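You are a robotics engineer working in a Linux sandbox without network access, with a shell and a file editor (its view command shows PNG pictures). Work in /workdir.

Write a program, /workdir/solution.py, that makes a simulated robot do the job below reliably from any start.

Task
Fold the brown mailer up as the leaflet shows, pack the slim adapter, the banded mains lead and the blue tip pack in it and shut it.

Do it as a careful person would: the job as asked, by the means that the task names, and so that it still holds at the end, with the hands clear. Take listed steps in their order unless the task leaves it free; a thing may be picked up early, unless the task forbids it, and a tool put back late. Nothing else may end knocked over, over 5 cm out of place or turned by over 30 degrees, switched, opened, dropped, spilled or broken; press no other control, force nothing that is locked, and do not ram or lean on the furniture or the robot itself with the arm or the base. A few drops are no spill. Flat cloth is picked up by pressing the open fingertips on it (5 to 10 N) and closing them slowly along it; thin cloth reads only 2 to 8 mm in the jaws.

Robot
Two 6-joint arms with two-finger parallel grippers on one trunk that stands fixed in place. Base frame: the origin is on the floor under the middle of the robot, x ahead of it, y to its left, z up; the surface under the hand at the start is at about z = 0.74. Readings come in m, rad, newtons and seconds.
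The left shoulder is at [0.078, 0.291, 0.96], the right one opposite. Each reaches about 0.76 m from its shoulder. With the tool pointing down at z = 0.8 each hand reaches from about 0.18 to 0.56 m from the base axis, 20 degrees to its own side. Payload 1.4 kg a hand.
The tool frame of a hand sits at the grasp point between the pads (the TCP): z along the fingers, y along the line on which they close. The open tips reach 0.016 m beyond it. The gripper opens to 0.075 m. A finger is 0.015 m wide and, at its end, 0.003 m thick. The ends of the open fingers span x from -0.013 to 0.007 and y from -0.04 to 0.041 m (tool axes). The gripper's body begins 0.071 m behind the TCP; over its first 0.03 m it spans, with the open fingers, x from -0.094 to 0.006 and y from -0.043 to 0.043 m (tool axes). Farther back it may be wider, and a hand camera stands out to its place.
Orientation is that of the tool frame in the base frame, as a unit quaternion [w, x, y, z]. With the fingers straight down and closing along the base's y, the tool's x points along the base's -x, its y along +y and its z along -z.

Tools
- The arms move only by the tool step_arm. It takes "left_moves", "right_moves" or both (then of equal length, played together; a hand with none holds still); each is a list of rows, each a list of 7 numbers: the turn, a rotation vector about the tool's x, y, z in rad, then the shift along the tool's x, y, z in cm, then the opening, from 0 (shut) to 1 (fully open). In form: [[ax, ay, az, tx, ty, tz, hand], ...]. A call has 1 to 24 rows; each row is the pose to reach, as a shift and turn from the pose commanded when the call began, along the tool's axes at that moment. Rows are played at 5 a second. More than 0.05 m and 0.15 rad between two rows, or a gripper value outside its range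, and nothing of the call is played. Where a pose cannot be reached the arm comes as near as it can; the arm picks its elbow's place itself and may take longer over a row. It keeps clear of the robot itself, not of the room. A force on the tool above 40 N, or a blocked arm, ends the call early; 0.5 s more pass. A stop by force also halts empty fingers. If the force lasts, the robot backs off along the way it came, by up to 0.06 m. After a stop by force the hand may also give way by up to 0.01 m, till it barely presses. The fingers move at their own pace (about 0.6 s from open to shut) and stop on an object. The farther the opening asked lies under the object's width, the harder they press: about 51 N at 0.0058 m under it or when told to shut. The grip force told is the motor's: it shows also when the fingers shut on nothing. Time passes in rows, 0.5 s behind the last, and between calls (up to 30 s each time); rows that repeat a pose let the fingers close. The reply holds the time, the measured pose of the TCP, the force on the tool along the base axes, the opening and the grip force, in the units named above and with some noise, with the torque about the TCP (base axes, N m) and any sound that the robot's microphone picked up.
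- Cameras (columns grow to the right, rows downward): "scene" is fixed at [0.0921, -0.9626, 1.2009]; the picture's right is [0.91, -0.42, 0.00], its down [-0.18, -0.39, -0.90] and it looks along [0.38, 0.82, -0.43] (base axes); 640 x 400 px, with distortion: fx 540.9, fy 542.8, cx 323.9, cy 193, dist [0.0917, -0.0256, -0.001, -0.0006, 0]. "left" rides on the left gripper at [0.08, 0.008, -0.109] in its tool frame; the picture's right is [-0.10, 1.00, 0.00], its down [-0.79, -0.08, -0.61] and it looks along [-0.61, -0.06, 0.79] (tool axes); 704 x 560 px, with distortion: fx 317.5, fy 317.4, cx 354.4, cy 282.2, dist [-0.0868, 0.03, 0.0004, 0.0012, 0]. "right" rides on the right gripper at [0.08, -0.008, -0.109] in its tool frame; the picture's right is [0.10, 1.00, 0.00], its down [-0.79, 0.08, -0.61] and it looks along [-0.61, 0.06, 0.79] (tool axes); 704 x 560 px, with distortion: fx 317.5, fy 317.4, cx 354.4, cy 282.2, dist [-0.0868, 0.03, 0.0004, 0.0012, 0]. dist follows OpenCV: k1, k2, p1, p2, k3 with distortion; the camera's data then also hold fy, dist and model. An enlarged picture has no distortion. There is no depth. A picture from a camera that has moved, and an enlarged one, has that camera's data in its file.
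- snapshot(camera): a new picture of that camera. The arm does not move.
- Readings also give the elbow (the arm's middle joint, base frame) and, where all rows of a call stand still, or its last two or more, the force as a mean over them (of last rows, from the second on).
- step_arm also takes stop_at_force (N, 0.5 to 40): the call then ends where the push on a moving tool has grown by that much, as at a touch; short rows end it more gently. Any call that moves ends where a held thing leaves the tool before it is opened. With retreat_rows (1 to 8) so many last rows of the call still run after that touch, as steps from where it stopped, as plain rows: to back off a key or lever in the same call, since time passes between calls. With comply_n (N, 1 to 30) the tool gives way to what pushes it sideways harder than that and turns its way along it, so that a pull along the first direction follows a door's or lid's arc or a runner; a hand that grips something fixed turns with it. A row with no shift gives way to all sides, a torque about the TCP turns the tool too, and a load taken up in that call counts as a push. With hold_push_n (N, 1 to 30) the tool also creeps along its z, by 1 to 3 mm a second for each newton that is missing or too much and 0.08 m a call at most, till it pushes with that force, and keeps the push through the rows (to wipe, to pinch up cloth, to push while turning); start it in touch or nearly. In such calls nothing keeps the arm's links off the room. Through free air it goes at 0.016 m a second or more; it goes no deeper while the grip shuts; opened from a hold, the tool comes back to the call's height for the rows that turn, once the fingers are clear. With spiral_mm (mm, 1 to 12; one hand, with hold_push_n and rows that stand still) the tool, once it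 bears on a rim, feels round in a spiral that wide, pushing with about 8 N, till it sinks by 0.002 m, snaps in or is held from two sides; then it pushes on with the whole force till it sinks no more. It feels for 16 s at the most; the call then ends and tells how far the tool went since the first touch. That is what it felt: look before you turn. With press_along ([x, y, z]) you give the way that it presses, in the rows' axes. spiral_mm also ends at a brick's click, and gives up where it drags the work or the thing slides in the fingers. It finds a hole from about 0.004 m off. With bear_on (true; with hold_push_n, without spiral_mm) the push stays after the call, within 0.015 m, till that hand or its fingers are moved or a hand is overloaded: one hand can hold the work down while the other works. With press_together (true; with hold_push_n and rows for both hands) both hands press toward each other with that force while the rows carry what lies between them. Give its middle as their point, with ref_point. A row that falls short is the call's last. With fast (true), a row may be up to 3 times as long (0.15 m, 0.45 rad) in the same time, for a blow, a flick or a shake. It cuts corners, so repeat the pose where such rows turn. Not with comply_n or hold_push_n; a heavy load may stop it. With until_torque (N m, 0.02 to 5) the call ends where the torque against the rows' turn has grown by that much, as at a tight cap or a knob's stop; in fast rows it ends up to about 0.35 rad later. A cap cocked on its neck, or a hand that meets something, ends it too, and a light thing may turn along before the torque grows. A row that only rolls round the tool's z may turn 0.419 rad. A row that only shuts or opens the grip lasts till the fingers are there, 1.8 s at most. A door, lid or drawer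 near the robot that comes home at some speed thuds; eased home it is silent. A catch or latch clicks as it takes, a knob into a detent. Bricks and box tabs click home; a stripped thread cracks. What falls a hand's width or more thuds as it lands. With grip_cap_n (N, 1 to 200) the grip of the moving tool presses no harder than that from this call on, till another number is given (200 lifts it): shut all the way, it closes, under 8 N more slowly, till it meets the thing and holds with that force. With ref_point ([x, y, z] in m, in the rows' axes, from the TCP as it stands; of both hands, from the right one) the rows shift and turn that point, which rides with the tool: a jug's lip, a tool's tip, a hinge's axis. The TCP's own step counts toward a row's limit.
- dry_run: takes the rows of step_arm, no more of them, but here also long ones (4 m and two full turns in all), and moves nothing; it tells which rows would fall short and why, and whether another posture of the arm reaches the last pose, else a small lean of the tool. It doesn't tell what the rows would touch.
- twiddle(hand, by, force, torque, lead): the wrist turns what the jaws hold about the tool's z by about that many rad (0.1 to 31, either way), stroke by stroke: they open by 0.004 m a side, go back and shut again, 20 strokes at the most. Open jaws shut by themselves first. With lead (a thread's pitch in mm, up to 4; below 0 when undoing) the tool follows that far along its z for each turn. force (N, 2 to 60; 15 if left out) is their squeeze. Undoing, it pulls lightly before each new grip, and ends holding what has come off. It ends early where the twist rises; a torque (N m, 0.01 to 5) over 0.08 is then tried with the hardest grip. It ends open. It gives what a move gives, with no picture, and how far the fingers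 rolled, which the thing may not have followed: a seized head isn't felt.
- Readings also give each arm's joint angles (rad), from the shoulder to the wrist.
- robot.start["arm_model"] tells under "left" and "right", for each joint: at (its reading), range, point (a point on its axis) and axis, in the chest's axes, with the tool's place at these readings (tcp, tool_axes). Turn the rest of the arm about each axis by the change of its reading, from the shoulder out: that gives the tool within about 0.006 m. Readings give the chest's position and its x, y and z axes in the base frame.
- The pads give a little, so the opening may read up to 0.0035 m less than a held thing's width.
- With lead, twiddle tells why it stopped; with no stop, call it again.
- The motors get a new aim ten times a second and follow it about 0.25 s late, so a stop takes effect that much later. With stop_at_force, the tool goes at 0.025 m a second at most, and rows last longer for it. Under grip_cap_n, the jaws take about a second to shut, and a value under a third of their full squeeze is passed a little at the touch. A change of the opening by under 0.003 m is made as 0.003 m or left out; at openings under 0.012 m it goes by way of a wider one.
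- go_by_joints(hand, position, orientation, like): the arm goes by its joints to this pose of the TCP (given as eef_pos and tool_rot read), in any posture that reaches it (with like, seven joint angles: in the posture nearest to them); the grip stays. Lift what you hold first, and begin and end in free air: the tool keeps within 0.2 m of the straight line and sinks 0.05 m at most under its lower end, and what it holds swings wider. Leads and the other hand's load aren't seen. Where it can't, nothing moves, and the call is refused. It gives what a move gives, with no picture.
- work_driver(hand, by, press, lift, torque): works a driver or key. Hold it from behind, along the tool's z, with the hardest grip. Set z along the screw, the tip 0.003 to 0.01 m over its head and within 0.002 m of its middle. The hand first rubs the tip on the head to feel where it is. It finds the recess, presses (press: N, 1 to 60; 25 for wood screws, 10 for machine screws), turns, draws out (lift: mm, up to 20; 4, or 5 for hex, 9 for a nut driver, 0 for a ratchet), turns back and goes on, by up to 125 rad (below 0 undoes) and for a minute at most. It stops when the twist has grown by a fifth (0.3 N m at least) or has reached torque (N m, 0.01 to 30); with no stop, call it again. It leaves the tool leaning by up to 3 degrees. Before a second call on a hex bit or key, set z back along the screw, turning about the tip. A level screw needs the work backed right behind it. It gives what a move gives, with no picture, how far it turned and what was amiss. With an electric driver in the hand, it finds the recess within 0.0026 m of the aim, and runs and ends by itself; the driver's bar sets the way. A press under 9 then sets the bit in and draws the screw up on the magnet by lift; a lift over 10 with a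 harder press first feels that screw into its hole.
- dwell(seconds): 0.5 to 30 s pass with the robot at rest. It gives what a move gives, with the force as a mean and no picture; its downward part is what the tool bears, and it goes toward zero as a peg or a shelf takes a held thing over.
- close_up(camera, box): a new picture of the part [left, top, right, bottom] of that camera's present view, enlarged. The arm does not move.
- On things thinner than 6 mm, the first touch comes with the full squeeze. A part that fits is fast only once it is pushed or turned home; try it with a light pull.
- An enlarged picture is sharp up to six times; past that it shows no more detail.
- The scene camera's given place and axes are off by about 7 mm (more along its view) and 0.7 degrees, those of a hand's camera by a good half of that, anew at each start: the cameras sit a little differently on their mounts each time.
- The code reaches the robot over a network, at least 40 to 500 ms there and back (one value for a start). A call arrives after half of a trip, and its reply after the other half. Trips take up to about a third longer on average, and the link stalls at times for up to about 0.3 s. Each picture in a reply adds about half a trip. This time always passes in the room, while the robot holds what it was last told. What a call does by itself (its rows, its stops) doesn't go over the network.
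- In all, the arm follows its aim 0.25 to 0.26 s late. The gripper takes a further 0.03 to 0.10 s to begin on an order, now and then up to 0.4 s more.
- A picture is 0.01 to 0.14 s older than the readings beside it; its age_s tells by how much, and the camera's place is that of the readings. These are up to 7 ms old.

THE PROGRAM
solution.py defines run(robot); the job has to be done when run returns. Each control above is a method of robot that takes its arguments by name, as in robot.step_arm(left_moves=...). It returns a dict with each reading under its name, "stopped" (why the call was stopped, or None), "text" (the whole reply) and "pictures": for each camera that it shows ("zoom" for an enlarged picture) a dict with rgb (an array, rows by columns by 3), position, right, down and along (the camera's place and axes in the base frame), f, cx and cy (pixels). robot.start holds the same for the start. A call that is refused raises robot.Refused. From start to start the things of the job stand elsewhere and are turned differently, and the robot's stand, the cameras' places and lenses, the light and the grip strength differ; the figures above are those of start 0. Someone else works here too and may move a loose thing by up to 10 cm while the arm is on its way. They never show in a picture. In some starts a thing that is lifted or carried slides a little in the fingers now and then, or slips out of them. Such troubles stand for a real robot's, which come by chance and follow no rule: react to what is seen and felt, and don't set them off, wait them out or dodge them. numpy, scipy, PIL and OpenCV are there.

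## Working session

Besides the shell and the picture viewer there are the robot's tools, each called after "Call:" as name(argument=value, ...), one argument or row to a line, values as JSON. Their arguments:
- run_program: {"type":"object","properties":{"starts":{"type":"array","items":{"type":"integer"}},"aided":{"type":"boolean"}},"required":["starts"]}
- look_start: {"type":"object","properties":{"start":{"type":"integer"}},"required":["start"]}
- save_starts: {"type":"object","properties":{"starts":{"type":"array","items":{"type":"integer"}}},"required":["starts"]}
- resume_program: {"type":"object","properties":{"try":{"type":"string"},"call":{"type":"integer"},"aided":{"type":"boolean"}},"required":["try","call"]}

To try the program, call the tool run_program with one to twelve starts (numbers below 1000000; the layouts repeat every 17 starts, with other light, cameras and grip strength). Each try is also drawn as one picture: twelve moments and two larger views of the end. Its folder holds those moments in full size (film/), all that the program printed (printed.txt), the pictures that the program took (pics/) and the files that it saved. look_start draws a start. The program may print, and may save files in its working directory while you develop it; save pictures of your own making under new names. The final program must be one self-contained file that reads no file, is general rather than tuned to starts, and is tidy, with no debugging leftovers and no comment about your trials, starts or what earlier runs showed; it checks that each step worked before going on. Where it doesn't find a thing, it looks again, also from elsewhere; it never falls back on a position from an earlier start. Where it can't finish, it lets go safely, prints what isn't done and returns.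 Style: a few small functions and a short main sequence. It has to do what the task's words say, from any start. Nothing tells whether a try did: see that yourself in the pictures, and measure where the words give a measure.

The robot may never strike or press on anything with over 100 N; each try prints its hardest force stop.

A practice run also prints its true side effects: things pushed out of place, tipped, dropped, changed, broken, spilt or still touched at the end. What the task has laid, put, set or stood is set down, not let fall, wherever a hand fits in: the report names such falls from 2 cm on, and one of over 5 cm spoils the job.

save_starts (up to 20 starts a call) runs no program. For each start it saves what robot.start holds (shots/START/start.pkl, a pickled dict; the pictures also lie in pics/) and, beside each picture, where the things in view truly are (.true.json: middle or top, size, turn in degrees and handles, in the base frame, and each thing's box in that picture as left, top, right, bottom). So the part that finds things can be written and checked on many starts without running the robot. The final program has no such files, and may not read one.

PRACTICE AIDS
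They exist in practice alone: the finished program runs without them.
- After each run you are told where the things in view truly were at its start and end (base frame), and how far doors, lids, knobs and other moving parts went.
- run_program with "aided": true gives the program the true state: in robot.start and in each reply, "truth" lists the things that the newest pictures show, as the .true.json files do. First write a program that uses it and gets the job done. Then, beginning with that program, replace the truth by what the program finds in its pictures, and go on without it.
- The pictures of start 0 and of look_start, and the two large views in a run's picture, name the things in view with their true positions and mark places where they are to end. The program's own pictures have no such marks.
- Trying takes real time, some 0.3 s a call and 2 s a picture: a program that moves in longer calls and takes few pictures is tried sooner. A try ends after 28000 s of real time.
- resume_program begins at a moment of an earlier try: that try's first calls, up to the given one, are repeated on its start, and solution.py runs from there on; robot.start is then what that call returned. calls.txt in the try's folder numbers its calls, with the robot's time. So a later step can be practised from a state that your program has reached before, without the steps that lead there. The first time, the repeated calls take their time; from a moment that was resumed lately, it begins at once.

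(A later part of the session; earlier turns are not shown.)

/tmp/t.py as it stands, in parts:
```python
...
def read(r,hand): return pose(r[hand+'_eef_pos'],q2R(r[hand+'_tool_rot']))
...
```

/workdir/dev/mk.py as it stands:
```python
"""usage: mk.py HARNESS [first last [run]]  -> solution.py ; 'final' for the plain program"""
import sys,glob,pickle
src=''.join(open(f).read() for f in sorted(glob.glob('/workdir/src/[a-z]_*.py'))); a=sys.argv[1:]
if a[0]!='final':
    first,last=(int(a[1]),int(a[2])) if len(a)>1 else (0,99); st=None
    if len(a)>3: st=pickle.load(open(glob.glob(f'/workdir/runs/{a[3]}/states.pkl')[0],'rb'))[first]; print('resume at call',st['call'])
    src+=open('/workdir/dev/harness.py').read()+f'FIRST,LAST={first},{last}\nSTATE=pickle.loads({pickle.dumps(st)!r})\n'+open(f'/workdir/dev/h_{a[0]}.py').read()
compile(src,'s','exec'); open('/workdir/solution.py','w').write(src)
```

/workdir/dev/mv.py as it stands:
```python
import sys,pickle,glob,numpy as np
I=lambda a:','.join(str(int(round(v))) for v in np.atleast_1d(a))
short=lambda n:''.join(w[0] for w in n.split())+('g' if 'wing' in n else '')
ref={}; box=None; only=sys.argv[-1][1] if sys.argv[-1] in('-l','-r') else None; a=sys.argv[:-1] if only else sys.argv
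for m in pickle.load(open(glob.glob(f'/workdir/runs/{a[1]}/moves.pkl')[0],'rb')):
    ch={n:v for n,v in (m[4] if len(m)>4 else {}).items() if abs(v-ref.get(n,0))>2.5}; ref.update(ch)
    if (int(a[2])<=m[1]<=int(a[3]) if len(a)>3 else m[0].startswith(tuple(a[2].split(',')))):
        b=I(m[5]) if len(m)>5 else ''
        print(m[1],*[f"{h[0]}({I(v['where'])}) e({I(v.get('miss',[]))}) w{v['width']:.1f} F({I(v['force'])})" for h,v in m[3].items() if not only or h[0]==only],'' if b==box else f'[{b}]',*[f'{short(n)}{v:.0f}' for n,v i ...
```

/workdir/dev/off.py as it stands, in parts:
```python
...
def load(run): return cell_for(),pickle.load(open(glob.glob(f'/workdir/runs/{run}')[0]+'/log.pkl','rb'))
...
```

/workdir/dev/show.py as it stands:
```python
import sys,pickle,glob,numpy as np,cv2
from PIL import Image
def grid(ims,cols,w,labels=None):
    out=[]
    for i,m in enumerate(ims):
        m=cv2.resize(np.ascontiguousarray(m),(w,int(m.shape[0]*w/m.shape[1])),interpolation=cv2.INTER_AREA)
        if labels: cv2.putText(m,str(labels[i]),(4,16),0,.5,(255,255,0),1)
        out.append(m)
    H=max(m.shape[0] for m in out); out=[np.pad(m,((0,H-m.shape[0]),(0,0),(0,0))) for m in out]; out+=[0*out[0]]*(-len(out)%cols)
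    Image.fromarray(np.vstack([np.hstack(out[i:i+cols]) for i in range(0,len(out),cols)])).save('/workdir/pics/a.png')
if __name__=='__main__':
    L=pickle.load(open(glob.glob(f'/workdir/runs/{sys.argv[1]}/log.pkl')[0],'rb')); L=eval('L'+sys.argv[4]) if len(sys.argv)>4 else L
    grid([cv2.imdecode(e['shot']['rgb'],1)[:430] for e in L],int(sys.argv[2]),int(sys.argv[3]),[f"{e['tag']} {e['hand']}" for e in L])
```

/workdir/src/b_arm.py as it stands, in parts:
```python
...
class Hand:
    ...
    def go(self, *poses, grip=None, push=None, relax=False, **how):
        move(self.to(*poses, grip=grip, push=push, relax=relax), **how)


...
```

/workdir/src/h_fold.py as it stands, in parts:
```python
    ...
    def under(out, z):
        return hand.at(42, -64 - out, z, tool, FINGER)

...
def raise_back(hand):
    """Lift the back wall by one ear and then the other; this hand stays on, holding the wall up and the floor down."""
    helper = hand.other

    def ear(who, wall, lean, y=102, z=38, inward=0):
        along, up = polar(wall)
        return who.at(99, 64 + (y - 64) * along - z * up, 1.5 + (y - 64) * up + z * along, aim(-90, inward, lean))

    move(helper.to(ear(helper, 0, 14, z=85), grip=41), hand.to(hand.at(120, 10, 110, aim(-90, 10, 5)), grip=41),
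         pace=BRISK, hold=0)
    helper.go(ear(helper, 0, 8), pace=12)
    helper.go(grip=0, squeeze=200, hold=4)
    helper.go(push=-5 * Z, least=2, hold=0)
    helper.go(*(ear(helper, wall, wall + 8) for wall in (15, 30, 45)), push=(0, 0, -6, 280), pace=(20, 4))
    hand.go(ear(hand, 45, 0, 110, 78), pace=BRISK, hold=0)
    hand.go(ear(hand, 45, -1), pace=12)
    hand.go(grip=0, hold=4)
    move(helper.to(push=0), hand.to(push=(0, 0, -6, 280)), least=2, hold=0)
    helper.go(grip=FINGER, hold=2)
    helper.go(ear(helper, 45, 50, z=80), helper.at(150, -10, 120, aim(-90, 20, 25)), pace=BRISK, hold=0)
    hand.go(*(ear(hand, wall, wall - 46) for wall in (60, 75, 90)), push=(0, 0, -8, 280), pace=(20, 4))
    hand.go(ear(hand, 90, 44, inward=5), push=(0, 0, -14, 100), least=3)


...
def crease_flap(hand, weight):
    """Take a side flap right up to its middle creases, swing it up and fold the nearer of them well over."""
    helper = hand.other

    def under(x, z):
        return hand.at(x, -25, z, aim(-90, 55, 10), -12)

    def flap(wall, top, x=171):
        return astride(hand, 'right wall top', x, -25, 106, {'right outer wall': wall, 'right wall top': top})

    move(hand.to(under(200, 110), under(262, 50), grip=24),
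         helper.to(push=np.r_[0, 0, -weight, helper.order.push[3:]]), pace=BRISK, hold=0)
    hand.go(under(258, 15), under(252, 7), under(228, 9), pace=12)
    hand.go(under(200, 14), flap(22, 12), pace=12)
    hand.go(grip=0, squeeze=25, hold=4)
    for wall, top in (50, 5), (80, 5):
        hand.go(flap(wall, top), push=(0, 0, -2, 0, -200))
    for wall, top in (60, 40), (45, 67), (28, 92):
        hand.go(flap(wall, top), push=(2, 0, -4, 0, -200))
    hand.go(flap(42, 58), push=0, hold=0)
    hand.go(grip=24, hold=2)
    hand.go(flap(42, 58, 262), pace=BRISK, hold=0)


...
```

Call:
resume_program(
  try="087_start7",
  call=202,
  aided=true,
)

```text
start 7: the program ran to its end; ended at 445 s after 97 calls; force stops 0; side effects: sample box right front ear is still touched; sample box left back ear is still touched; sample box right back ear is still touched; picture: runs/088_start7/film.png
truly, at the start (base frame, m): brown mailer middle [0.348, -0.08, 0.741], turned -88.0 degrees; slim adapter middle [0.368, 0.275, 0.753], turned -109.0 degrees; brown mailer inside top [0.352, -0.08, 0.743], turned -88.0 degrees; banded mains lead middle [0.486, 0.251, 0.749], turned 69.0 degrees; blue tip pack middle [0.344, -0.424, 0.749], turned -116.0 degrees; brown mailer right front ear middle [0.255, -0.212, 0.741], turned to -0.0 degrees (shut 90.0, open 0.0); brown mailer right outer wall middle [0.352, -0.217, 0.741], turned to 0.0 degrees (shut 90.0, open 0.0); brown mailer front wall middle [0.25, -0.083, 0.741], turned to 0.0 degrees (shut 90.0, open 0.0); brown mailer right wall top middle [0.353, -0.254, 0.741], turned to 0.0 degrees (shut 90.0, open 0.0); brown mailer left front ear middle [0.247, 0.046, 0.741], turned to -0.0 degrees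 (shut 90.0, open 0.0); brown mailer left wall top middle [0.342, 0.095, 0.741], turned to 0.0 degrees (shut 90.0, open 0.0); brown mailer right inner wall middle [0.355, -0.291, 0.741], turned to 0.0 degrees (shut 90.0, open 0.0); brown mailer left inner wall middle [0.341, 0.132, 0.741], turned to 0.0 degrees (shut 90.0, open 0.0); brown mailer left outer wall middle [0.343, 0.058, 0.741], turned to 0.0 degrees (shut 90.0, open 0.0); brown mailer right back ear middle [0.449, -0.205, 0.741], turned to 0.0 degrees (shut 90.0, open 0.0); brown mailer back wall middle [0.446, -0.076, 0.741], turned to -0.0 degrees (shut 90.0, open 0.0)
truly, at the end (base frame, m): brown mailer middle [0.394, 0.001, 0.742], turned -87.0 degrees; slim adapter middle [0.309, 0.442, 0.753], turned -90.0 degrees; brown mailer inside top [0.398, 0.001, 0.743], turned -87.0 degrees; banded mains lead middle [0.304, 0.316, 0.749], turned -95.0 degrees; blue tip pack middle [0.344, -0.424, 0.749], turned -116.0 degrees; brown mailer right front ear middle [0.362, -0.102, 0.777], turned to 87.1 degrees (shut 90.0, open 0.0); brown mailer left back ear middle [0.423, 0.105, 0.773], turned to 85.9 degrees (shut 90.0, open 0.0); brown mailer right back ear middle [0.434, -0.096, 0.774], turned to 91.8 degrees (shut 90.0, open 0.0); brown mailer right outer wall middle [0.401, -0.136, 0.742], turned to -0.0 degrees (shut 90.0, open 0.0); brown mailer left front ear middle [0.351, 0.102, 0.776], turned to 85.0 degrees (shut 90.0, open 0.0); brown mailer left outer wall middle [0.387, 0.139, 0.742], turned to 1.0 degrees (shut 90.0, open 0.0); brown mailer right wall top middle [0.403, -0.173, 0.742], turned to -1.3 degrees (shut 90.0, open 0.0); brown mailer left wall top middle [0.385, 0.176, 0.743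], turned to -0.3 degrees (shut 90.0, open 0.0); brown mailer left lid wing middle [0.449, 0.122, 0.873], turned to 0.1 degrees (shut 90.0, open 0.0); brown mailer right inner wall middle [0.405, -0.209, 0.749], turned to 13.2 degrees (shut 90.0, open 0.0); brown mailer front wall middle [0.328, -0.002, 0.775], turned to 85.3 degrees (shut 90.0, open 0.0)
truly, parts that move: brown mailer right front ear turns from 90 (shut) to 0 (open) degrees: -0 at the start, -76.7 to 162.4 on the way, 87.1 at the end; brown mailer right outer wall turns from 90 (shut) to 0 (open) degrees: 0 at the start, -4.7 to 0.4 on the way, -0 at the end; brown mailer front wall turns from 90 (shut) to 0 (open) degrees: 0 at the start, 0 to 161 on the way, 85.3 at the end; brown mailer right wall top turns from 90 (shut) to 0 (open) degrees: 0 at the start, -3.5 to 1.7 on the way, -1.3 at the end; brown mailer left front ear turns from 90 (shut) to 0 (open) degrees: -0 at the start, -76.7 to 162.9 on the way, 85 at the end; brown mailer left wall top turns from 90 (shut) to 0 (open) degrees: 0 at the start, -0.4 to 0 on the way, -0.3 at the end; brown mailer right inner wall turns from 90 (shut) to 0 (open) degrees: 0 at the start, 0 to 20.2 on the way, 13.2 at the end; brown mailer left inner wall turns from 90 (shut) to 0 (open) degrees: 0 at the start, 0 to 13.3 on the way, 13.3 at the end
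12.right_front:r 213 [-0.  0.  0.] f87
13.fold_back_ear:r 233 [ 1. -0.  0.] rbe91
14.fold_back_ear:l 253 [0. 0. 0.] lbe91
16.half_rest:r 268 [-0.  -2.  -0.3] b90 lbe88
t 445 calls 299 real 238
```

```bash
cd /workdir; python3 dev/mv.py 088_start7 15.,17.,18.
```

```text
254 l(122,9,108) e(2,-1,-3) w40.8 F(-4,2,0) r(98,95,82) e(1,-6,-4) w41.0 F(-5,-3,-2) [0,0,0]
255 r(100,103,38) e(0,0,-1) w41.0 F(-6,-3,0) 
256 r(99,102,39) e(0,0,0) w2.0 F(-7,-2,0) [-2,0,0]
257 r(99,102,38) e(0,0,-1) w2.0 F(-4,-1,4) 
258 r(98,61,55) e(0,-3,0) w2.0 F(0,0,7) [-1,-3,0] b44
259 l(94,47,86) e(-6,5,-3) w40.8 F(-6,3,0) 
260 l(102,63,54) e(2,-1,-1) w40.8 F(-7,4,0) 
261 l(101,63,55) e(2,-1,0) w2.0 F(-7,4,0) [0,-2,0]
262 l(101,65,54) e(2,1,-1) w2.0 F(-5,3,5) r(100,62,56) e(1,-2,1) w2.0 F(3,1,0) 
263 r(99,65,59) e(0,1,4) w37.0 F(2,2,-1) 
264 r(156,1,122) e(5,11,2) w37.0 F(0,0,-2) 
265 l(99,24,41) e(1,-1,2) w2.0 F(-1,-1,9)  b90
266 l(104,24,39) e(5,-3,-1) w2.0 F(-3,-1,16)  lbe88
269 l(105,22,37) e(6,-5,-3) w2.0 F(-4,-1,19) r(256,-27,57) e(-1,-2,-3) w23.5 F(-3,2,2) [0,0,0] low3
270 r(232,-27,18) e(13,-1,-2) w23.2 F(-1,-12,1) [-17,6,-1] row-5 riw20 lbe91
271 r(193,-26,17) e(27,-1,-9) w23.0 F(-5,-20,6) [-57,14,-2] lbe99
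272 r(188,-24,15) e(22,1,-12) w0.0 F(-4,-12,2)  row0 rwt-4 riw9
273 r(153,-28,47) e(6,-3,-6) w0.0 F(0,-1,-4) [-45,10,-2] riw13
274 r(121,-29,64) e(6,-4,-4) w0.0 F(-3,-2,0) 
275 r(154,-35,52) e(17,-10,-8) w0.0 F(-2,-2,0) 
276 r(166,-35,43) e(14,-10,-6) w0.0 F(-3,-3,0) 
277 r(176,-35,29) e(12,-10,-5) w0.0 F(-3,-3,1) 
278 r(158,-28,47) e(4,-3,1) w0.0 F(3,3,0) 
279 r(154,-28,46) e(0,-3,-1) w24.0 F(2,2,0) 
280 r(133,-18,138) e(-4,7,2) w24.0 F(0,-1,-2) 
281 r(202,-23,60) e(3,-12,-10) w60.0 F(0,0,1) 
282 l(136,34,36) e(37,6,-3) w2.2 F(1,5,17) r(158,-12,67) e(1,0,-2) w60.0 F(3,-2,-3) 
283 l(135,34,36) e(36,6,-3) w2.2 F(3,6,17) r(119,-16,72) e(-4,-4,0) w60.0 F(3,-1,-3) [-45,9,-2]
284 l(135,34,37) e(36,6,-3) w2.2 F(3,6,17) r(98,-16,76) e(-5,-4,1) w60.0 F(3,-1,-3) 
285 l(134,34,37) e(35,6,-3) w2.2 F(2,7,16) r(83,-18,77) e(-6,-6,3) w60.0 F(1,-1,2) [-44,9,-2]
286 l(134,34,37) e(35,6,-3) w2.2 F(2,6,17) r(82,-18,65) e(-1,-6,-4) w57.0 F(0,0,-3) 
287 l(134,34,37) e(35,6,-3) w2.2 F(2,6,16) r(79,-21,54) e(-2,-9,-5) w54.0 F(-3,-3,0) 
288 l(135,33,36) e(36,5,-4) w2.2 F(2,5,18) r(82,-21,39) e(0,-9,-7) w48.0 F(-3,-2,1)  rfe71
289 l(135,33,36) e(36,5,-4) w2.2 F(2,5,18) r(83,-17,28) e(-4,-5,-5) w36.0 F(-3,-2,1)  rfe60
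290 l(135,33,36) e(36,6,-3) w2.2 F(2,4,18) r(92,-15,20) e(-1,-3,-4) w24.0 F(-2,-2,2)  rfe42
291 r(88,8,26) e(-13,19,6) w2.2 F(2,7,6) [-24,8,0] rfe80 lbe92
```

```bash
cd /workdir; python3 - <<'E'
s=open('src/h_fold.py').read()
s=s.replace("""    hand.go(under(258, 15), under(252, 7), under(228, 9), pace=12)
    hand.go(under(200, 14), flap(22, 12), pace=12)
""","""    hand.go(under(258, 15), under(252, 7), pace=12)
    hand.go(under(230, 8), pace=8)
    hand.go(under(218, 46), push=(-.5, 0, 1.5), pace=12)
    hand.go(flap(24, 12), push=(-2, 0, 0), pace=12)
""")
open('src/h_fold.py','w').write(s)
E
python3 dev/mk.py truth 17 20 088_start7
```

```text
resume at call 268
```

Call:
resume_program(
  try="088_start7",
  call=268,
  aided=true,
)

```text
start 7: the program ran to its end; ended at 444 s after 30 calls; force stops 0; side effects: sample box left back ear is still touched; sample box right inner is still touched; picture: runs/089_start7/film.png
truly, at the start (base frame, m): brown mailer middle [0.348, -0.08, 0.741], turned -88.0 degrees; slim adapter middle [0.368, 0.275, 0.753], turned -109.0 degrees; brown mailer inside top [0.352, -0.08, 0.743], turned -88.0 degrees; banded mains lead middle [0.486, 0.251, 0.749], turned 69.0 degrees; blue tip pack middle [0.344, -0.424, 0.749], turned -116.0 degrees; brown mailer right front ear middle [0.255, -0.212, 0.741], turned to -0.0 degrees (shut 90.0, open 0.0); brown mailer right outer wall middle [0.352, -0.217, 0.741], turned to 0.0 degrees (shut 90.0, open 0.0); brown mailer front wall middle [0.25, -0.083, 0.741], turned to 0.0 degrees (shut 90.0, open 0.0); brown mailer right wall top middle [0.353, -0.254, 0.741], turned to 0.0 degrees (shut 90.0, open 0.0); brown mailer left front ear middle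 [0.247, 0.046, 0.741], turned to -0.0 degrees (shut 90.0, open 0.0); brown mailer left wall top middle [0.342, 0.095, 0.741], turned to 0.0 degrees (shut 90.0, open 0.0); brown mailer right inner wall middle [0.355, -0.291, 0.741], turned to 0.0 degrees (shut 90.0, open 0.0); brown mailer left inner wall middle [0.341, 0.132, 0.741], turned to 0.0 degrees (shut 90.0, open 0.0); brown mailer left outer wall middle [0.343, 0.058, 0.741], turned to 0.0 degrees (shut 90.0, open 0.0); brown mailer right back ear middle [0.449, -0.205, 0.741], turned to 0.0 degrees (shut 90.0, open 0.0); brown mailer back wall middle [0.446, -0.076, 0.741], turned to -0.0 degrees (shut 90.0, open 0.0)
truly, at the end (base frame, m): brown mailer middle [0.391, 0.03, 0.741], turned -93.0 degrees; slim adapter middle [0.309, 0.442, 0.753], turned -90.0 degrees; brown mailer inside top [0.395, 0.03, 0.743], turned -93.0 degrees; banded mains lead middle [0.304, 0.316, 0.749], turned -95.0 degrees; blue tip pack middle [0.344, -0.424, 0.749], turned -116.0 degrees; brown mailer left back ear middle [0.43, 0.125, 0.773], turned to 96.3 degrees (shut 90.0, open 0.0); brown mailer right wall top middle [0.382, -0.141, 0.756], turned to 58.3 degrees (shut 90.0, open 0.0); brown mailer right inner wall middle [0.382, -0.14, 0.792], turned to 26.8 degrees (shut 90.0, open 0.0); brown mailer right outer wall middle [0.384, -0.107, 0.747], turned to 9.1 degrees (shut 90.0, open 0.0); brown mailer left front ear middle [0.359, 0.134, 0.776], turned to 85.3 degrees (shut 90.0, open 0.0); brown mailer right front ear middle [0.348, -0.069, 0.776], turned to 86.5 degrees (shut 90.0, open 0.0); brown mailer left outer wall middle [0.398, 0.168, 0.742], turned to 0.4 degrees (shut 90.0, open 0.0); brown mailer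 right back ear middle [0.42, -0.071, 0.773], turned to 90.0 degrees (shut 90.0, open 0.0); brown mailer left wall top middle [0.4, 0.205, 0.742], turned to -0.3 degrees (shut 90.0, open 0.0); brown mailer left lid wing middle [0.457, 0.145, 0.873], turned to 0.1 degrees (shut 90.0, open 0.0); brown mailer back wall middle [0.454, 0.027, 0.776], turned to 92.1 degrees (shut 90.0, open 0.0)
truly, parts that move: brown mailer right front ear turns from 90 (shut) to 0 (open) degrees: -0 at the start, -0 to 86.8 on the way, 86.5 at the end; brown mailer right outer wall turns from 90 (shut) to 0 (open) degrees: 0 at the start, -8 to 41.8 on the way, 9.1 at the end; brown mailer front wall turns from 90 (shut) to 0 (open) degrees: 0 at the start, 0 to 92.1 on the way, 86.3 at the end; brown mailer right wall top turns from 90 (shut) to 0 (open) degrees: 0 at the start, -1 to 95 on the way, 58.3 at the end; brown mailer left front ear turns from 90 (shut) to 0 (open) degrees: -0 at the start, -0 to 85.5 on the way, 85.3 at the end; brown mailer left wall top turns from 90 (shut) to 0 (open) degrees: 0 at the start, -0.4 to 0 on the way, -0.3 at the end; brown mailer right inner wall turns from 90 (shut) to 0 (open) degrees: 0 at the start, 0 to 96 on the way, 26.8 at the end; brown mailer left inner wall turns from 90 (shut) to 0 (open) degrees: 0 at the start, 0 to 13.3 on the way, 13.3 at the end
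t 444 calls 298 real 152
```

```bash
cd /workdir; python3 dev/mv.py 089_start7 17.,18.,19.
```

```text
269 l(104,22,37) e(5,-5,-3) w2.0 F(-4,0,18) r(255,-27,57) e(-1,-2,-3) w23.5 F(-2,3,0) [0,0,0] f86 b91 rfe87 rbe90 riw16 lfe85 lbe88 low3 liw13
270 r(251,-30,15) e(7,-4,-2) w23.5 F(-2,-7,5)  row-8 riw20
271 r(227,-27,18) e(4,-1,0) w23.5 F(2,-4,-1) [-16,6,-1] row-2 riw17 lbe91
272 r(208,-24,61) e(-3,1,5) w23.5 F(2,-2,-3) [-16,5,-1] row6 rwt3 riw22
273 r(162,-31,30) e(-3,-6,2) w23.5 F(0,0,2) [-18,3,-2]
274 r(163,-30,28) e(-2,-5,-1) w2.5 F(0,-3,2)  row10
275 r(156,-31,42) e(10,-6,-12) w2.5 F(0,-2,-4) [-18,3,-3] row19 rwt8 riw30
276 r(136,-33,63) e(21,-8,-5) w2.5 F(-2,-6,3) [-19,2,-3] row42 rwt11 riw36
277 r(146,-33,52) e(9,-8,-8) w2.5 F(-1,-2,1) [-18,2,-2] row31 riw56
278 r(151,-31,42) e(0,-6,-7) w2.5 F(-1,-1,2) [-18,3,-2] row22 riw75
279 r(158,-27,25) e(-6,-2,-8) w2.5 F(-1,-1,2) [-17,5,-1] row9 riw96
280 r(153,-22,48) e(-1,3,1) w2.5 F(4,4,-1) [-16,6,-1] row26 rwt5 riw68
281 r(153,-22,48) e(0,3,1) w24.5 F(3,2,-2)  riw60
282 r(131,-14,139) e(-7,11,3) w24.5 F(0,-1,-2)  riw48
283 r(198,-22,62) e(-1,-10,-8) w60.5 F(0,0,0)  row15 rwt1
284 l(114,28,36) e(15,0,-3) w2.2 F(-1,2,17) r(157,-13,67) e(0,-1,-2) w60.5 F(3,-3,-3) 
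285 l(114,28,36) e(15,0,-3) w2.2 F(0,3,16) r(131,-15,67) e(8,-3,-5) w60.5 F(0,-9,1) [-19,3,-2] row30
286 l(122,31,36) e(23,4,-3) w2.2 F(2,4,17) r(119,-13,68) e(16,-1,-6) w60.5 F(-1,-14,4) [-29,6,-2] lbe94
287 l(130,33,36) e(31,6,-3) w2.2 F(4,7,18) r(111,-6,66) e(23,6,-8) w60.7 F(-6,-20,11) [-37,10,-1]
288 l(130,33,36) e(31,5,-3) w2.2 F(0,8,20) r(107,-6,58) e(24,6,-11) w58.3 F(1,-9,1) 
289 l(130,33,36) e(31,5,-3) w2.2 F(0,7,18) r(96,-10,53) e(16,2,-7) w53.0 F(-2,-6,2)  row39
290 l(130,33,36) e(31,5,-3) w2.2 F(1,6,18) r(102,-11,40) e(20,1,-6) w48.5 F(0,-6,2)  row34 rwt4 riw64
291 l(130,33,36) e(31,5,-3) w2.0 F(2,7,18) r(113,-12,28) e(26,0,-5) w36.5 F(-1,-7,4) [-37,9,-1] row26 riw78
292 l(131,33,36) e(31,5,-3) w2.0 F(2,4,16) r(118,-12,28) e(25,0,4) w26.5 F(-4,-9,10)  rwt14 riw73
293 r(124,-12,25) e(23,0,5) w9.2 F(0,-4,11)  row18 rwt82 riw2
294 r(130,-16,9) e(30,-4,-11) w3.0 F(2,-3,3) [-37,8,-2] row2 riw11
295 r(128,-22,9) e(25,-9,-11) w3.0 F(-1,-8,4) [-38,6,-3] rwt92
296 r(129,-21,10) e(22,-9,-9) w2.7 F(-1,-6,4)  rwt95
297 r(129,-21,18) e(28,-9,-3) w3.0 F(1,-1,0)  row8 rwt79
298 r(114,-18,19) e(14,-6,-3) w38.0 F(2,1,-1)  rwt58 riw27
```

```bash
cd /workdir; sed -i 's/hand.go(ear(hand, 90, 44, inward=5), push/hand.go(ear(hand, 90, 44, inward=-2), push/' src/h_fold.py; python3 dev/mk.py truth 15 20 088_start7
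```

```text
resume at call 253
```

Call:
resume_program(
  try="088_start7",
  call=253,
  aided=true,
)

```text
start 7: the program ran to its end; ended at 445 s after 45 calls; force stops 0; side effects: sample box left back ear is still touched; picture: runs/090_start7/film.png
truly, at the start (base frame, m): brown mailer middle [0.348, -0.08, 0.741], turned -88.0 degrees; slim adapter middle [0.368, 0.275, 0.753], turned -109.0 degrees; brown mailer inside top [0.352, -0.08, 0.743], turned -88.0 degrees; banded mains lead middle [0.486, 0.251, 0.749], turned 69.0 degrees; blue tip pack middle [0.344, -0.424, 0.749], turned -116.0 degrees; brown mailer right front ear middle [0.255, -0.212, 0.741], turned to -0.0 degrees (shut 90.0, open 0.0); brown mailer right outer wall middle [0.352, -0.217, 0.741], turned to 0.0 degrees (shut 90.0, open 0.0); brown mailer front wall middle [0.25, -0.083, 0.741], turned to 0.0 degrees (shut 90.0, open 0.0); brown mailer right wall top middle [0.353, -0.254, 0.741], turned to 0.0 degrees (shut 90.0, open 0.0); brown mailer left front ear middle [0.247, 0.046, 0.741], turned to -0.0 degrees (shut 90.0, open 0.0); brown mailer left wall top middle [0.342, 0.095, 0.741], turned to 0.0 degrees (shut 90.0, open 0.0); brown mailer right inner wall middle [0.355, -0.291, 0.741], turned to 0.0 degrees (shut 90.0, open 0.0); brown mailer left inner wall middle [0.341, 0.132, 0.741], turned to 0.0 degrees (shut 90.0, open 0.0); brown mailer left outer wall middle [0.343, 0.058, 0.741], turned to 0.0 degrees (shut 90.0, open 0.0); brown mailer right back ear middle [0.449, -0.205, 0.741], turned to 0.0 degrees (shut 90.0, open 0.0); brown mailer back wall middle [0.446, -0.076, 0.741], turned to -0.0 degrees (shut 90.0, open 0.0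)
truly, at the end (base frame, m): brown mailer middle [0.385, -0.006, 0.742], turned -91.0 degrees; slim adapter middle [0.309, 0.442, 0.753], turned -90.0 degrees; brown mailer inside top [0.389, -0.006, 0.743], turned -91.0 degrees; banded mains lead middle [0.304, 0.316, 0.749], turned -95.0 degrees; blue tip pack middle [0.344, -0.424, 0.749], turned -116.0 degrees; brown mailer right inner wall middle [0.384, -0.103, 0.777], turned to 98.9 degrees (shut 90.0, open 0.0); brown mailer right outer wall middle [0.384, -0.11, 0.776], turned to 89.7 degrees (shut 90.0, open 0.0); brown mailer right front ear middle [0.347, -0.106, 0.775], turned to 89.6 degrees (shut 90.0, open 0.0); brown mailer left back ear middle [0.422, 0.091, 0.774], turned to 94.5 degrees (shut 90.0, open 0.0); brown mailer right wall top middle [0.384, -0.107, 0.81], turned to 80.4 degrees (shut 90.0, open 0.0); brown mailer right back ear middle [0.418, -0.107, 0.774], turned to 89.6 degrees (shut 90.0, open 0.0); brown mailer left front ear middle [0.351, 0.096, 0.775], turned to 85.3 degrees (shut 90.0, open 0.0); brown mailer left outer wall middle [0.388, 0.131, 0.742], turned to 0.3 degrees (shut 90.0, open 0.0); brown mailer left wall top middle [0.388, 0.168, 0.742], turned to -0.3 degrees (shut 90.0, open 0.0); brown mailer left lid wing middle [0.45, 0.11, 0.873], turned to 0.1 degrees (shut 90.0, open 0.0); brown mailer back wall middle [0.449, -0.007, 0.776], turned to 91.1 degrees (shut 90.0, open 0.0)
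truly, parts that move: brown mailer right front ear turns from 90 (shut) to 0 (open) degrees: -0 at the start, -0 to 90 on the way, 89.6 at the end; brown mailer right outer wall turns from 90 (shut) to 0 (open) degrees: 0 at the start, 0 to 90.4 on the way, 89.7 at the end; brown mailer front wall turns from 90 (shut) to 0 (open) degrees: 0 at the start, 0 to 92.1 on the way, 86.1 at the end; brown mailer right wall top turns from 90 (shut) to 0 (open) degrees: 0 at the start, -1 to 98 on the way, 80.4 at the end; brown mailer left front ear turns from 90 (shut) to 0 (open) degrees: -0 at the start, -0 to 85.5 on the way, 85.3 at the end; brown mailer left wall top turns from 90 (shut) to 0 (open) degrees: 0 at the start, -0.4 to 0 on the way, -0.3 at the end; brown mailer right inner wall turns from 90 (shut) to 0 (open) degrees: 0 at the start, 0 to 110.6 on the way, 98.9 at the end; brown mailer left inner wall turns from 90 (shut) to 0 (open) degrees: 0 at the start, 0 to 13.3 on the way, 13.3 at the end
16.half_rest:r 268 [ 1.  -1.  -0.3] b90
   19.click_wall:r 295 heard: click, click
t 445 calls 298 real 154
```

```bash
cd /workdir; python3 dev/mv.py 090_start7 265 300
```

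```text
265 l(99,24,39) e(1,-2,-1) w2.0 F(-1,0,8) [1,-1,0] b90
266 l(99,21,36) e(0,-5,-4) w2.2 F(-3,3,14) 
267 r(170,-47,203) e(-1,3,3) w75.0 F(-4,-2,-1) 
269 l(99,21,35) e(-1,-6,-5) w2.2 F(-4,1,17) r(255,-27,56) e(-2,-1,-3) w23.5 F(-3,4,1) [0,0,0]
270 r(245,-28,16) e(1,-2,-2) w23.5 F(0,-1,2) 
271 r(222,-27,17) e(-1,-1,-1) w23.5 F(2,-3,-2) 
272 r(208,-25,59) e(-3,1,3) w23.8 F(3,-2,-4)  row12 rwt4 riw24
273 r(167,-32,26) e(1,-7,-3) w23.8 F(0,-4,0) [-2,-1,-1] riw21 lbe94
274 r(167,-31,25) e(1,-6,-4) w2.7 F(-2,-4,4)  row18 rwt16 riw5
275 r(154,-30,47) e(8,-5,-6) w2.7 F(-2,-3,0)  row39
276 r(125,-30,68) e(10,-5,0) w2.7 F(-3,-3,5)  row69
277 r(147,-31,55) e(10,-6,-5) w3.0 F(-2,-1,2)  row47 rwt50
278 r(156,-32,44) e(5,-7,-5) w2.7 F(-3,-2,0)  row35 rwt72
279 r(164,-31,29) e(1,-6,-4) w2.7 F(-3,-2,4)  row19 rwt90 riw11
280 r(158,-28,47) e(3,-4,0) w2.7 F(2,3,-1) [-2,0,-1] row36 rwt56
281 r(156,-27,47) e(2,-2,0) w23.8 F(2,2,0)  row32 rwt48 riw14
282 r(133,-18,139) e(-4,7,2) w23.8 F(0,-1,-2) 
283 r(197,-22,63) e(-2,-11,-7) w59.7 F(0,-1,1) 
284 l(99,21,34) e(-1,-5,-5) w2.2 F(-2,2,17) r(157,-15,67) e(0,-2,-2) w59.7 F(2,-2,-2)  row42 rwt54 riw19
285 l(99,21,34) e(-2,-5,-5) w2.2 F(-2,4,18) r(120,-15,74) e(-3,-3,1) w59.7 F(3,-3,-2)  row59 rwt61
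286 l(98,21,35) e(-2,-5,-5) w2.2 F(-2,4,17) r(102,-14,76) e(0,-2,2) w59.7 F(1,-3,-1)  row73 rwt54
287 l(98,21,35) e(-2,-5,-5) w2.2 F(-1,3,16) r(88,-14,73) e(-1,-2,-1) w59.7 F(0,-4,2)  rfe90 row90 rwt47
288 l(98,21,35) e(-2,-5,-5) w2.2 F(-1,1,16) r(82,-12,68) e(0,0,-1) w57.0 F(0,-1,-3) [-2,-1,-1] rwt59
289 l(98,21,35) e(-2,-5,-5) w2.2 F(-1,3,16) r(79,-13,59) e(-2,-1,0) w54.0 F(-3,-3,2)  rwt74 riw25
290 l(99,21,34) e(-2,-5,-5) w2.2 F(-2,2,17) r(79,-13,44) e(-2,-1,-2) w48.0 F(-2,-3,2)  rwt93 riw32
291 l(99,21,34) e(-2,-5,-5) w2.2 F(-2,2,18) r(84,-14,33) e(-3,-2,0) w37.2 F(-2,-2,3) [-2,-1,-2] rwt98 riw48
292 l(100,22,34) e(0,-5,-5) w2.2 F(-1,1,16) r(90,-13,31) e(-3,-1,7) w23.5 F(-5,-3,10)  riw63
293 r(99,-11,31) e(-2,0,11) w8.8 F(-2,1,17) [-3,-1,-1] rwt69 riw111
294 r(98,-13,30) e(-2,-1,10) w9.0 F(-4,1,21)  rwt72
295 r(97,-13,29) e(-6,-1,10) w10.5 F(-3,-6,18)  rwt80 riw101
296 r(100,-12,28) e(-7,0,9) w15.5 F(-3,-6,16) 
297 r(98,-10,28) e(-2,2,6) w9.0 F(0,2,3) 
298 r(98,-9,28) e(-2,3,6) w37.0 F(2,1,0) 
```

```bash
cd /workdir; python3 dev/mk.py truth 20 40 090_start7
```

```text
resume at call 298
```

Call:
resume_program(
  try="090_start7",
  call=298,
  aided=true,
)

```text
start 7: the program ran to its end; ended at 569 s after 94 calls; force stops 0; side effects: none; picture: runs/091_start7/film.png
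truly, at the start (base frame, m): brown mailer middle [0.348, -0.08, 0.741], turned -88.0 degrees; slim adapter middle [0.368, 0.275, 0.753], turned -109.0 degrees; brown mailer inside top [0.352, -0.08, 0.743], turned -88.0 degrees; banded mains lead middle [0.486, 0.251, 0.749], turned 69.0 degrees; blue tip pack middle [0.344, -0.424, 0.749], turned -116.0 degrees; brown mailer right front ear middle [0.255, -0.212, 0.741], turned to -0.0 degrees (shut 90.0, open 0.0); brown mailer right outer wall middle [0.352, -0.217, 0.741], turned to 0.0 degrees (shut 90.0, open 0.0); brown mailer front wall middle [0.25, -0.083, 0.741], turned to 0.0 degrees (shut 90.0, open 0.0); brown mailer right wall top middle [0.353, -0.254, 0.741], turned to 0.0 degrees (shut 90.0, open 0.0); brown mailer left front ear middle [0.247, 0.046, 0.741], turned to -0.0 degrees (shut 90.0, open 0.0); brown mailer left wall top middle [0.342, 0.095, 0.741], turned to 0.0 degrees (shut 90.0, open 0.0); brown mailer right inner wall middle [0.355, -0.291, 0.741], turned to 0.0 degrees (shut 90.0, open 0.0); brown mailer left inner wall middle [0.341, 0.132, 0.741], turned to 0.0 degrees (shut 90.0, open 0.0); brown mailer left outer wall middle [0.343, 0.058, 0.741], turned to 0.0 degrees (shut 90.0, open 0.0); brown mailer right back ear middle [0.449, -0.205, 0.741], turned to 0.0 degrees (shut 90.0, open 0.0); brown mailer back wall middle [0.446, -0.076, 0.741], turned to -0.0 degrees (shut 90.0, open 0.0)
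truly, at the end (base frame, m): brown mailer middle [0.385, -0.009, 0.741], turned -92.0 degrees; slim adapter middle [0.387, 0.038, 0.756], turned 177.0 degrees; blue tip pack middle [0.344, -0.424, 0.749], turned -116.0 degrees; brown mailer right lid wing middle [0.446, -0.128, 0.873], turned to 0.1 degrees (shut 90.0, open 0.0); leaflet middle [0.606, -0.473, 0.873], turned -87.0 degrees; sticky notes middle [0.59, 0.34, 0.765], turned -104.0 degrees; brown mailer left lid wing middle [0.453, 0.107, 0.873], turned to 0.1 degrees (shut 90.0, open 0.0); tape measure middle [0.395, 0.475, 0.773], turned -20.0 degrees; sticky notes middle [0.59, 0.34, 0.755], turned -94.0 degrees; sticky notes middle [0.59, 0.34, 0.745], turned -100.0 degrees; calculator middle [0.53, 0.465, 0.75], turned -84.0 degrees; brown mailer right wall top middle [0.382, -0.109, 0.81], turned to 81.1 degrees (shut 90.0, open 0.0); stapler arm middle [0.69, 0.328, 0.781], turned to -0.0 degrees (shut 0.0, open 9.0); brown mailer left wall top middle [0.388, 0.092, 0.81], turned to 79.9 degrees (shut 90.0, open 0.0); brown mailer right outer wall middle [0.382, -0.112, 0.776], turned to 89.7 degrees (shut 90.0, open 0.0); pen pot middle [0.675, 0.47, 0.789], turned -90.0 degrees
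truly, parts that move: brown mailer right front ear turns from 90 (shut) to 0 (open) degrees: -0 at the start, -0 to 90 on the way, 89.6 at the end; brown mailer right outer wall turns from 90 (shut) to 0 (open) degrees: 0 at the start, 0 to 90.4 on the way, 89.7 at the end; brown mailer front wall turns from 90 (shut) to 0 (open) degrees: 0 at the start, 0 to 89.1 on the way, 89.1 at the end; brown mailer right wall top turns from 90 (shut) to 0 (open) degrees: 0 at the start, -1 to 98 on the way, 81.1 at the end; brown mailer left front ear turns from 90 (shut) to 0 (open) degrees: -0 at the start, -0 to 90.6 on the way, 89.6 at the end; brown mailer left wall top turns from 90 (shut) to 0 (open) degrees: 0 at the start, -0.4 to 97.9 on the way, 79.9 at the end; brown mailer right inner wall turns from 90 (shut) to 0 (open) degrees: 0 at the start, 0 to 110.6 on the way, 98.2 at the end; brown mailer left inner wall turns from 90 (shut) to 0 (open) degrees: 0 at the start, 0 to 108.2 on the way, 99.4 at the end
22.half_rest:l 306 [-2.  -1.  -1.1] rfe90 row90 rwt81 riw100
  STOP 24.roll_wall:l 330 stopped in row 2 (left hand): the held thing left the tool; the comman
   26.click_wall:l 339 heard: click, click
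27.let_go_wall:l 350 [ 4.   2.  -0.3] lfe90 low90 lwt80 liw99
  slim a (0, -25, 15, 0) False aim [388.7  35.2  -0.5] true off [ -1.2   1.  178.5] seen off None
FAIL 28.pack:s 392 ['pack:1024', 'pick:954', 'find_things:800'] Trouble('the slim adapter was not found')
t 569 calls 392 real 254
```

```bash
cd /workdir; python3 dev/mv.py 091_start7 20.,21.,23.,24.,25.,26.,27.
```

```text
299 r(99,-3,24) e(-1,2,-1) w37.0 F(-3,-2,1) [-3,-1,-1] f86 b91 rfe90 rbe90 row90 rwt80 riw99 lfe85 lbe94 liw13
300 r(99,-4,24) e(-1,1,-1) w8.8 F(-2,-2,1) [-2,0,-1]
301 r(98,-5,23) e(-2,0,-2) w8.8 F(0,0,7) 
302 l(100,27,39) e(0,0,-1) w2.2 F(-3,2,3) 
303 l(103,26,38) e(3,0,-1) w37.2 F(-1,1,0)  lbe91
304 l(155,-8,127) e(5,4,1) w37.2 F(1,0,-2) [-2,-1,-1]
307 l(257,-26,59) e(2,-1,-1) w24.5 F(-3,-3,1) r(102,-4,22) e(0,-1,-3) w8.8 F(0,0,15) [0,0,0]
308 l(245,-27,16) e(2,-1,-2) w24.5 F(0,2,2) [0,0,1]
309 l(223,-26,18) e(0,0,0) w24.5 F(3,2,-2) 
310 l(210,-26,60) e(-1,0,4) w24.5 F(2,2,-3)  low11 lwt5 liw21
311 l(165,-31,27) e(0,-6,-1) w24.5 F(-1,4,2)  liw18
312 l(164,-30,28) e(-1,-5,-1) w3.0 F(0,3,2) [1,0,1] low22 lwt15 liw2
313 l(150,-29,51) e(3,-4,-3) w2.7 F(-2,0,-1)  low45 lwt10
314 l(117,-30,67) e(2,-5,-1) w2.7 F(-4,3,2)  lfe88 low77
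315 l(140,-31,58) e(3,-6,-2) w4.0 F(-3,1,3)  low56 lwt46
316 l(158,-30,45) e(6,-5,-4) w2.7 F(-3,2,1)  lfe86 low34 lwt72 liw8
317 l(165,-30,30) e(2,-5,-3) w2.7 F(-2,1,3)  low20 lwt88 liw12
318 l(159,-28,46) e(4,-3,0) w2.7 F(1,-2,-1)  low35 lwt59 liw8
319 l(156,-25,47) e(2,0,0) w23.8 F(2,-1,-1)  lwt47
320 l(132,-20,139) e(-6,5,2) w23.8 F(0,0,-2)  liw12
321 l(200,-20,62) e(1,-8,-8) w59.7 F(1,1,1) 
322 l(156,-11,69) e(-1,2,0) w59.5 F(3,1,-2) r(103,-3,22) e(1,-1,-3) w8.5 F(1,1,15)  low48 lwt50
323 l(120,-12,75) e(-3,0,3) w59.5 F(3,2,-1) r(102,-4,23) e(0,-1,-2) w8.5 F(-1,-1,13)  low66 lwt56 liw16
324 l(101,-13,76) e(-2,-1,2) w59.7 F(2,2,0) r(101,-4,22) e(-1,-1,-3) w8.5 F(-3,-1,14)  lfe88 low76
325 l(88,-12,75) e(-1,0,0) w59.7 F(-2,5,3) r(100,-3,23) e(-2,-1,-2) w8.5 F(-2,-3,13) [2,0,1] low90 lwt46
326 l(83,-12,67) e(0,0,-2) w57.0 F(1,2,-2) r(101,-3,23) e(-1,-1,-2) w8.5 F(-2,-1,14)  lwt63
327 l(80,-14,57) e(-1,-2,-2) w54.0 F(-2,4,2) r(101,-3,23) e(-1,-1,-2) w8.5 F(-2,-1,14)  lwt78 liw23
328 l(81,-15,44) e(0,-3,-3) w47.8 F(-2,2,2) r(101,-4,22) e(-1,-1,-3) w8.5 F(0,-1,15)  lwt98 liw28
329 l(88,-15,31) e(1,-3,-2) w36.0 F(-3,2,2) r(101,-4,22) e(-1,-1,-3) w8.5 F(-1,0,15)  liw53
330 l(92,-14,31) e() w21.0 F(-1,3,5) r(102,-1,24) e() w8.5 F(-1,0,4)  lwt88 liw76
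331 l(94,-12,27) e(0,-1,3) w24.5 F(-2,1,7) r(102,-3,23) e(0,0,-2) w8.5 F(4,2,15)  lwt94 liw69
332 l(98,-12,26) e(-1,0,6) w8.5 F(-2,-1,11)  lwt72 liw108
333 r(102,0,25) e(0,2,0) w8.5 F(4,2,-1) 
334 r(102,-1,24) e(0,1,-1) w37.5 F(2,1,-2) [2,0,0]
335 r(97,-7,103) e(-3,5,3) w37.5 F(1,0,-2) 
336 r(171,-41,200) e(-3,3,0) w74.5 F(0,1,-2) [3,0,0]
337 l(99,-12,26) e(-1,0,6) w9.0 F(-2,0,16) 
338 l(97,-13,25) e(-5,-1,6) w10.3 F(-2,6,14)  lwt77 liw103
339 l(83,-10,24) e(-23,2,5) w13.0 F(-2,5,15) [19,4,0] lwt80 liw100
340 l(98,-7,26) e(-3,4,4) w9.0 F(2,-3,0) [4,2,0] f89
341 l(97,-9,25) e(-3,3,3) w37.0 F(2,-4,-1) 
342 l(97,-9,25) e(-3,3,3) w37.0 F(2,-3,0) 
343 l(97,-9,25) e(-3,3,3) w37.0 F(2,-2,-1) 
344 l(95,-6,106) e(-5,6,6) w37.0 F(-1,0,-2) 
345 l(187,-42,200) e(0,3,0) w75.0 F(0,0,-2) 
346 l(187,-44,200) e(0,1,0) w75.0 F(0,-2,-2) r(170,-41,202) e(-3,2,2) w74.5 F(0,1,-2) 
```

```bash
cd /workdir; python3 dev/mv.py 091_start7 351 366; python3 - <<'E'
import pickle
L=pickle.load(open('/workdir/runs/091_start7/log.pkl','rb')); print([(i,e['tag'],e['hand'],e['call']) for i,e in enumerate(L)][:12])
E
python3 dev/show.py 091_start7 3 520 "[0:9]"
```

```text
351 l(292,-57,130) e(1,-7,0) w75.0 F(4,0,1) [0,0,0]
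352 l(431,-83,114) e(1,1,-1) w75.0 F(-4,-1,-1) 
354 l(430,-84,50) e(1,0,0) w75.0 F(0,1,2) 
356 l(430,-82,10) e(2,2,0) w75.0 F(0,1,3) 
358 l(430,-83,9) e(2,1,-1) w47.8 F(-1,1,5) 
359 l(432,-79,39) e(4,5,-1) w47.8 F(0,0,-4) 
360 l(52,-39,91) e() w47.8 F(0,0,0) 
361 l(53,-30,67) e(8,-7,-6) w47.8 F(0,-1,1) 
362 l(48,-24,12) e(2,-1,0) w47.8 F(0,0,3) 
363 l(48,-24,12) e(2,-1,0) w55.8 F(0,0,0) [-2,-2,-1]
364 l(42,-35,119) e(-3,-1,1) w55.8 F(0,0,-2) 
366 l(200,-51,123) e(-1,-2,-2) w55.8 F(4,-2,0) 
[(0, '22.half_rest:l', 'left', 306), (1, '27.let_go_wall:l', 'left', 347), (2, '27.let_go_wall:l', 'right', 349), (3, '28.pack:s', 'left', 353), (4, '28.pack:s', 'left', 355), (5, '28.pack:s', 'left', 357), (6, '28.pack:s', 'left', 365), (7, '28.pack:s', 'left', 370), (8, '28.pack:s', 'right', 371), (9, '28.pack:s', 'left', 373), (10, '28.pack:s', 'right', 374), (11, '28.pack:s', 'left', 376)]
```

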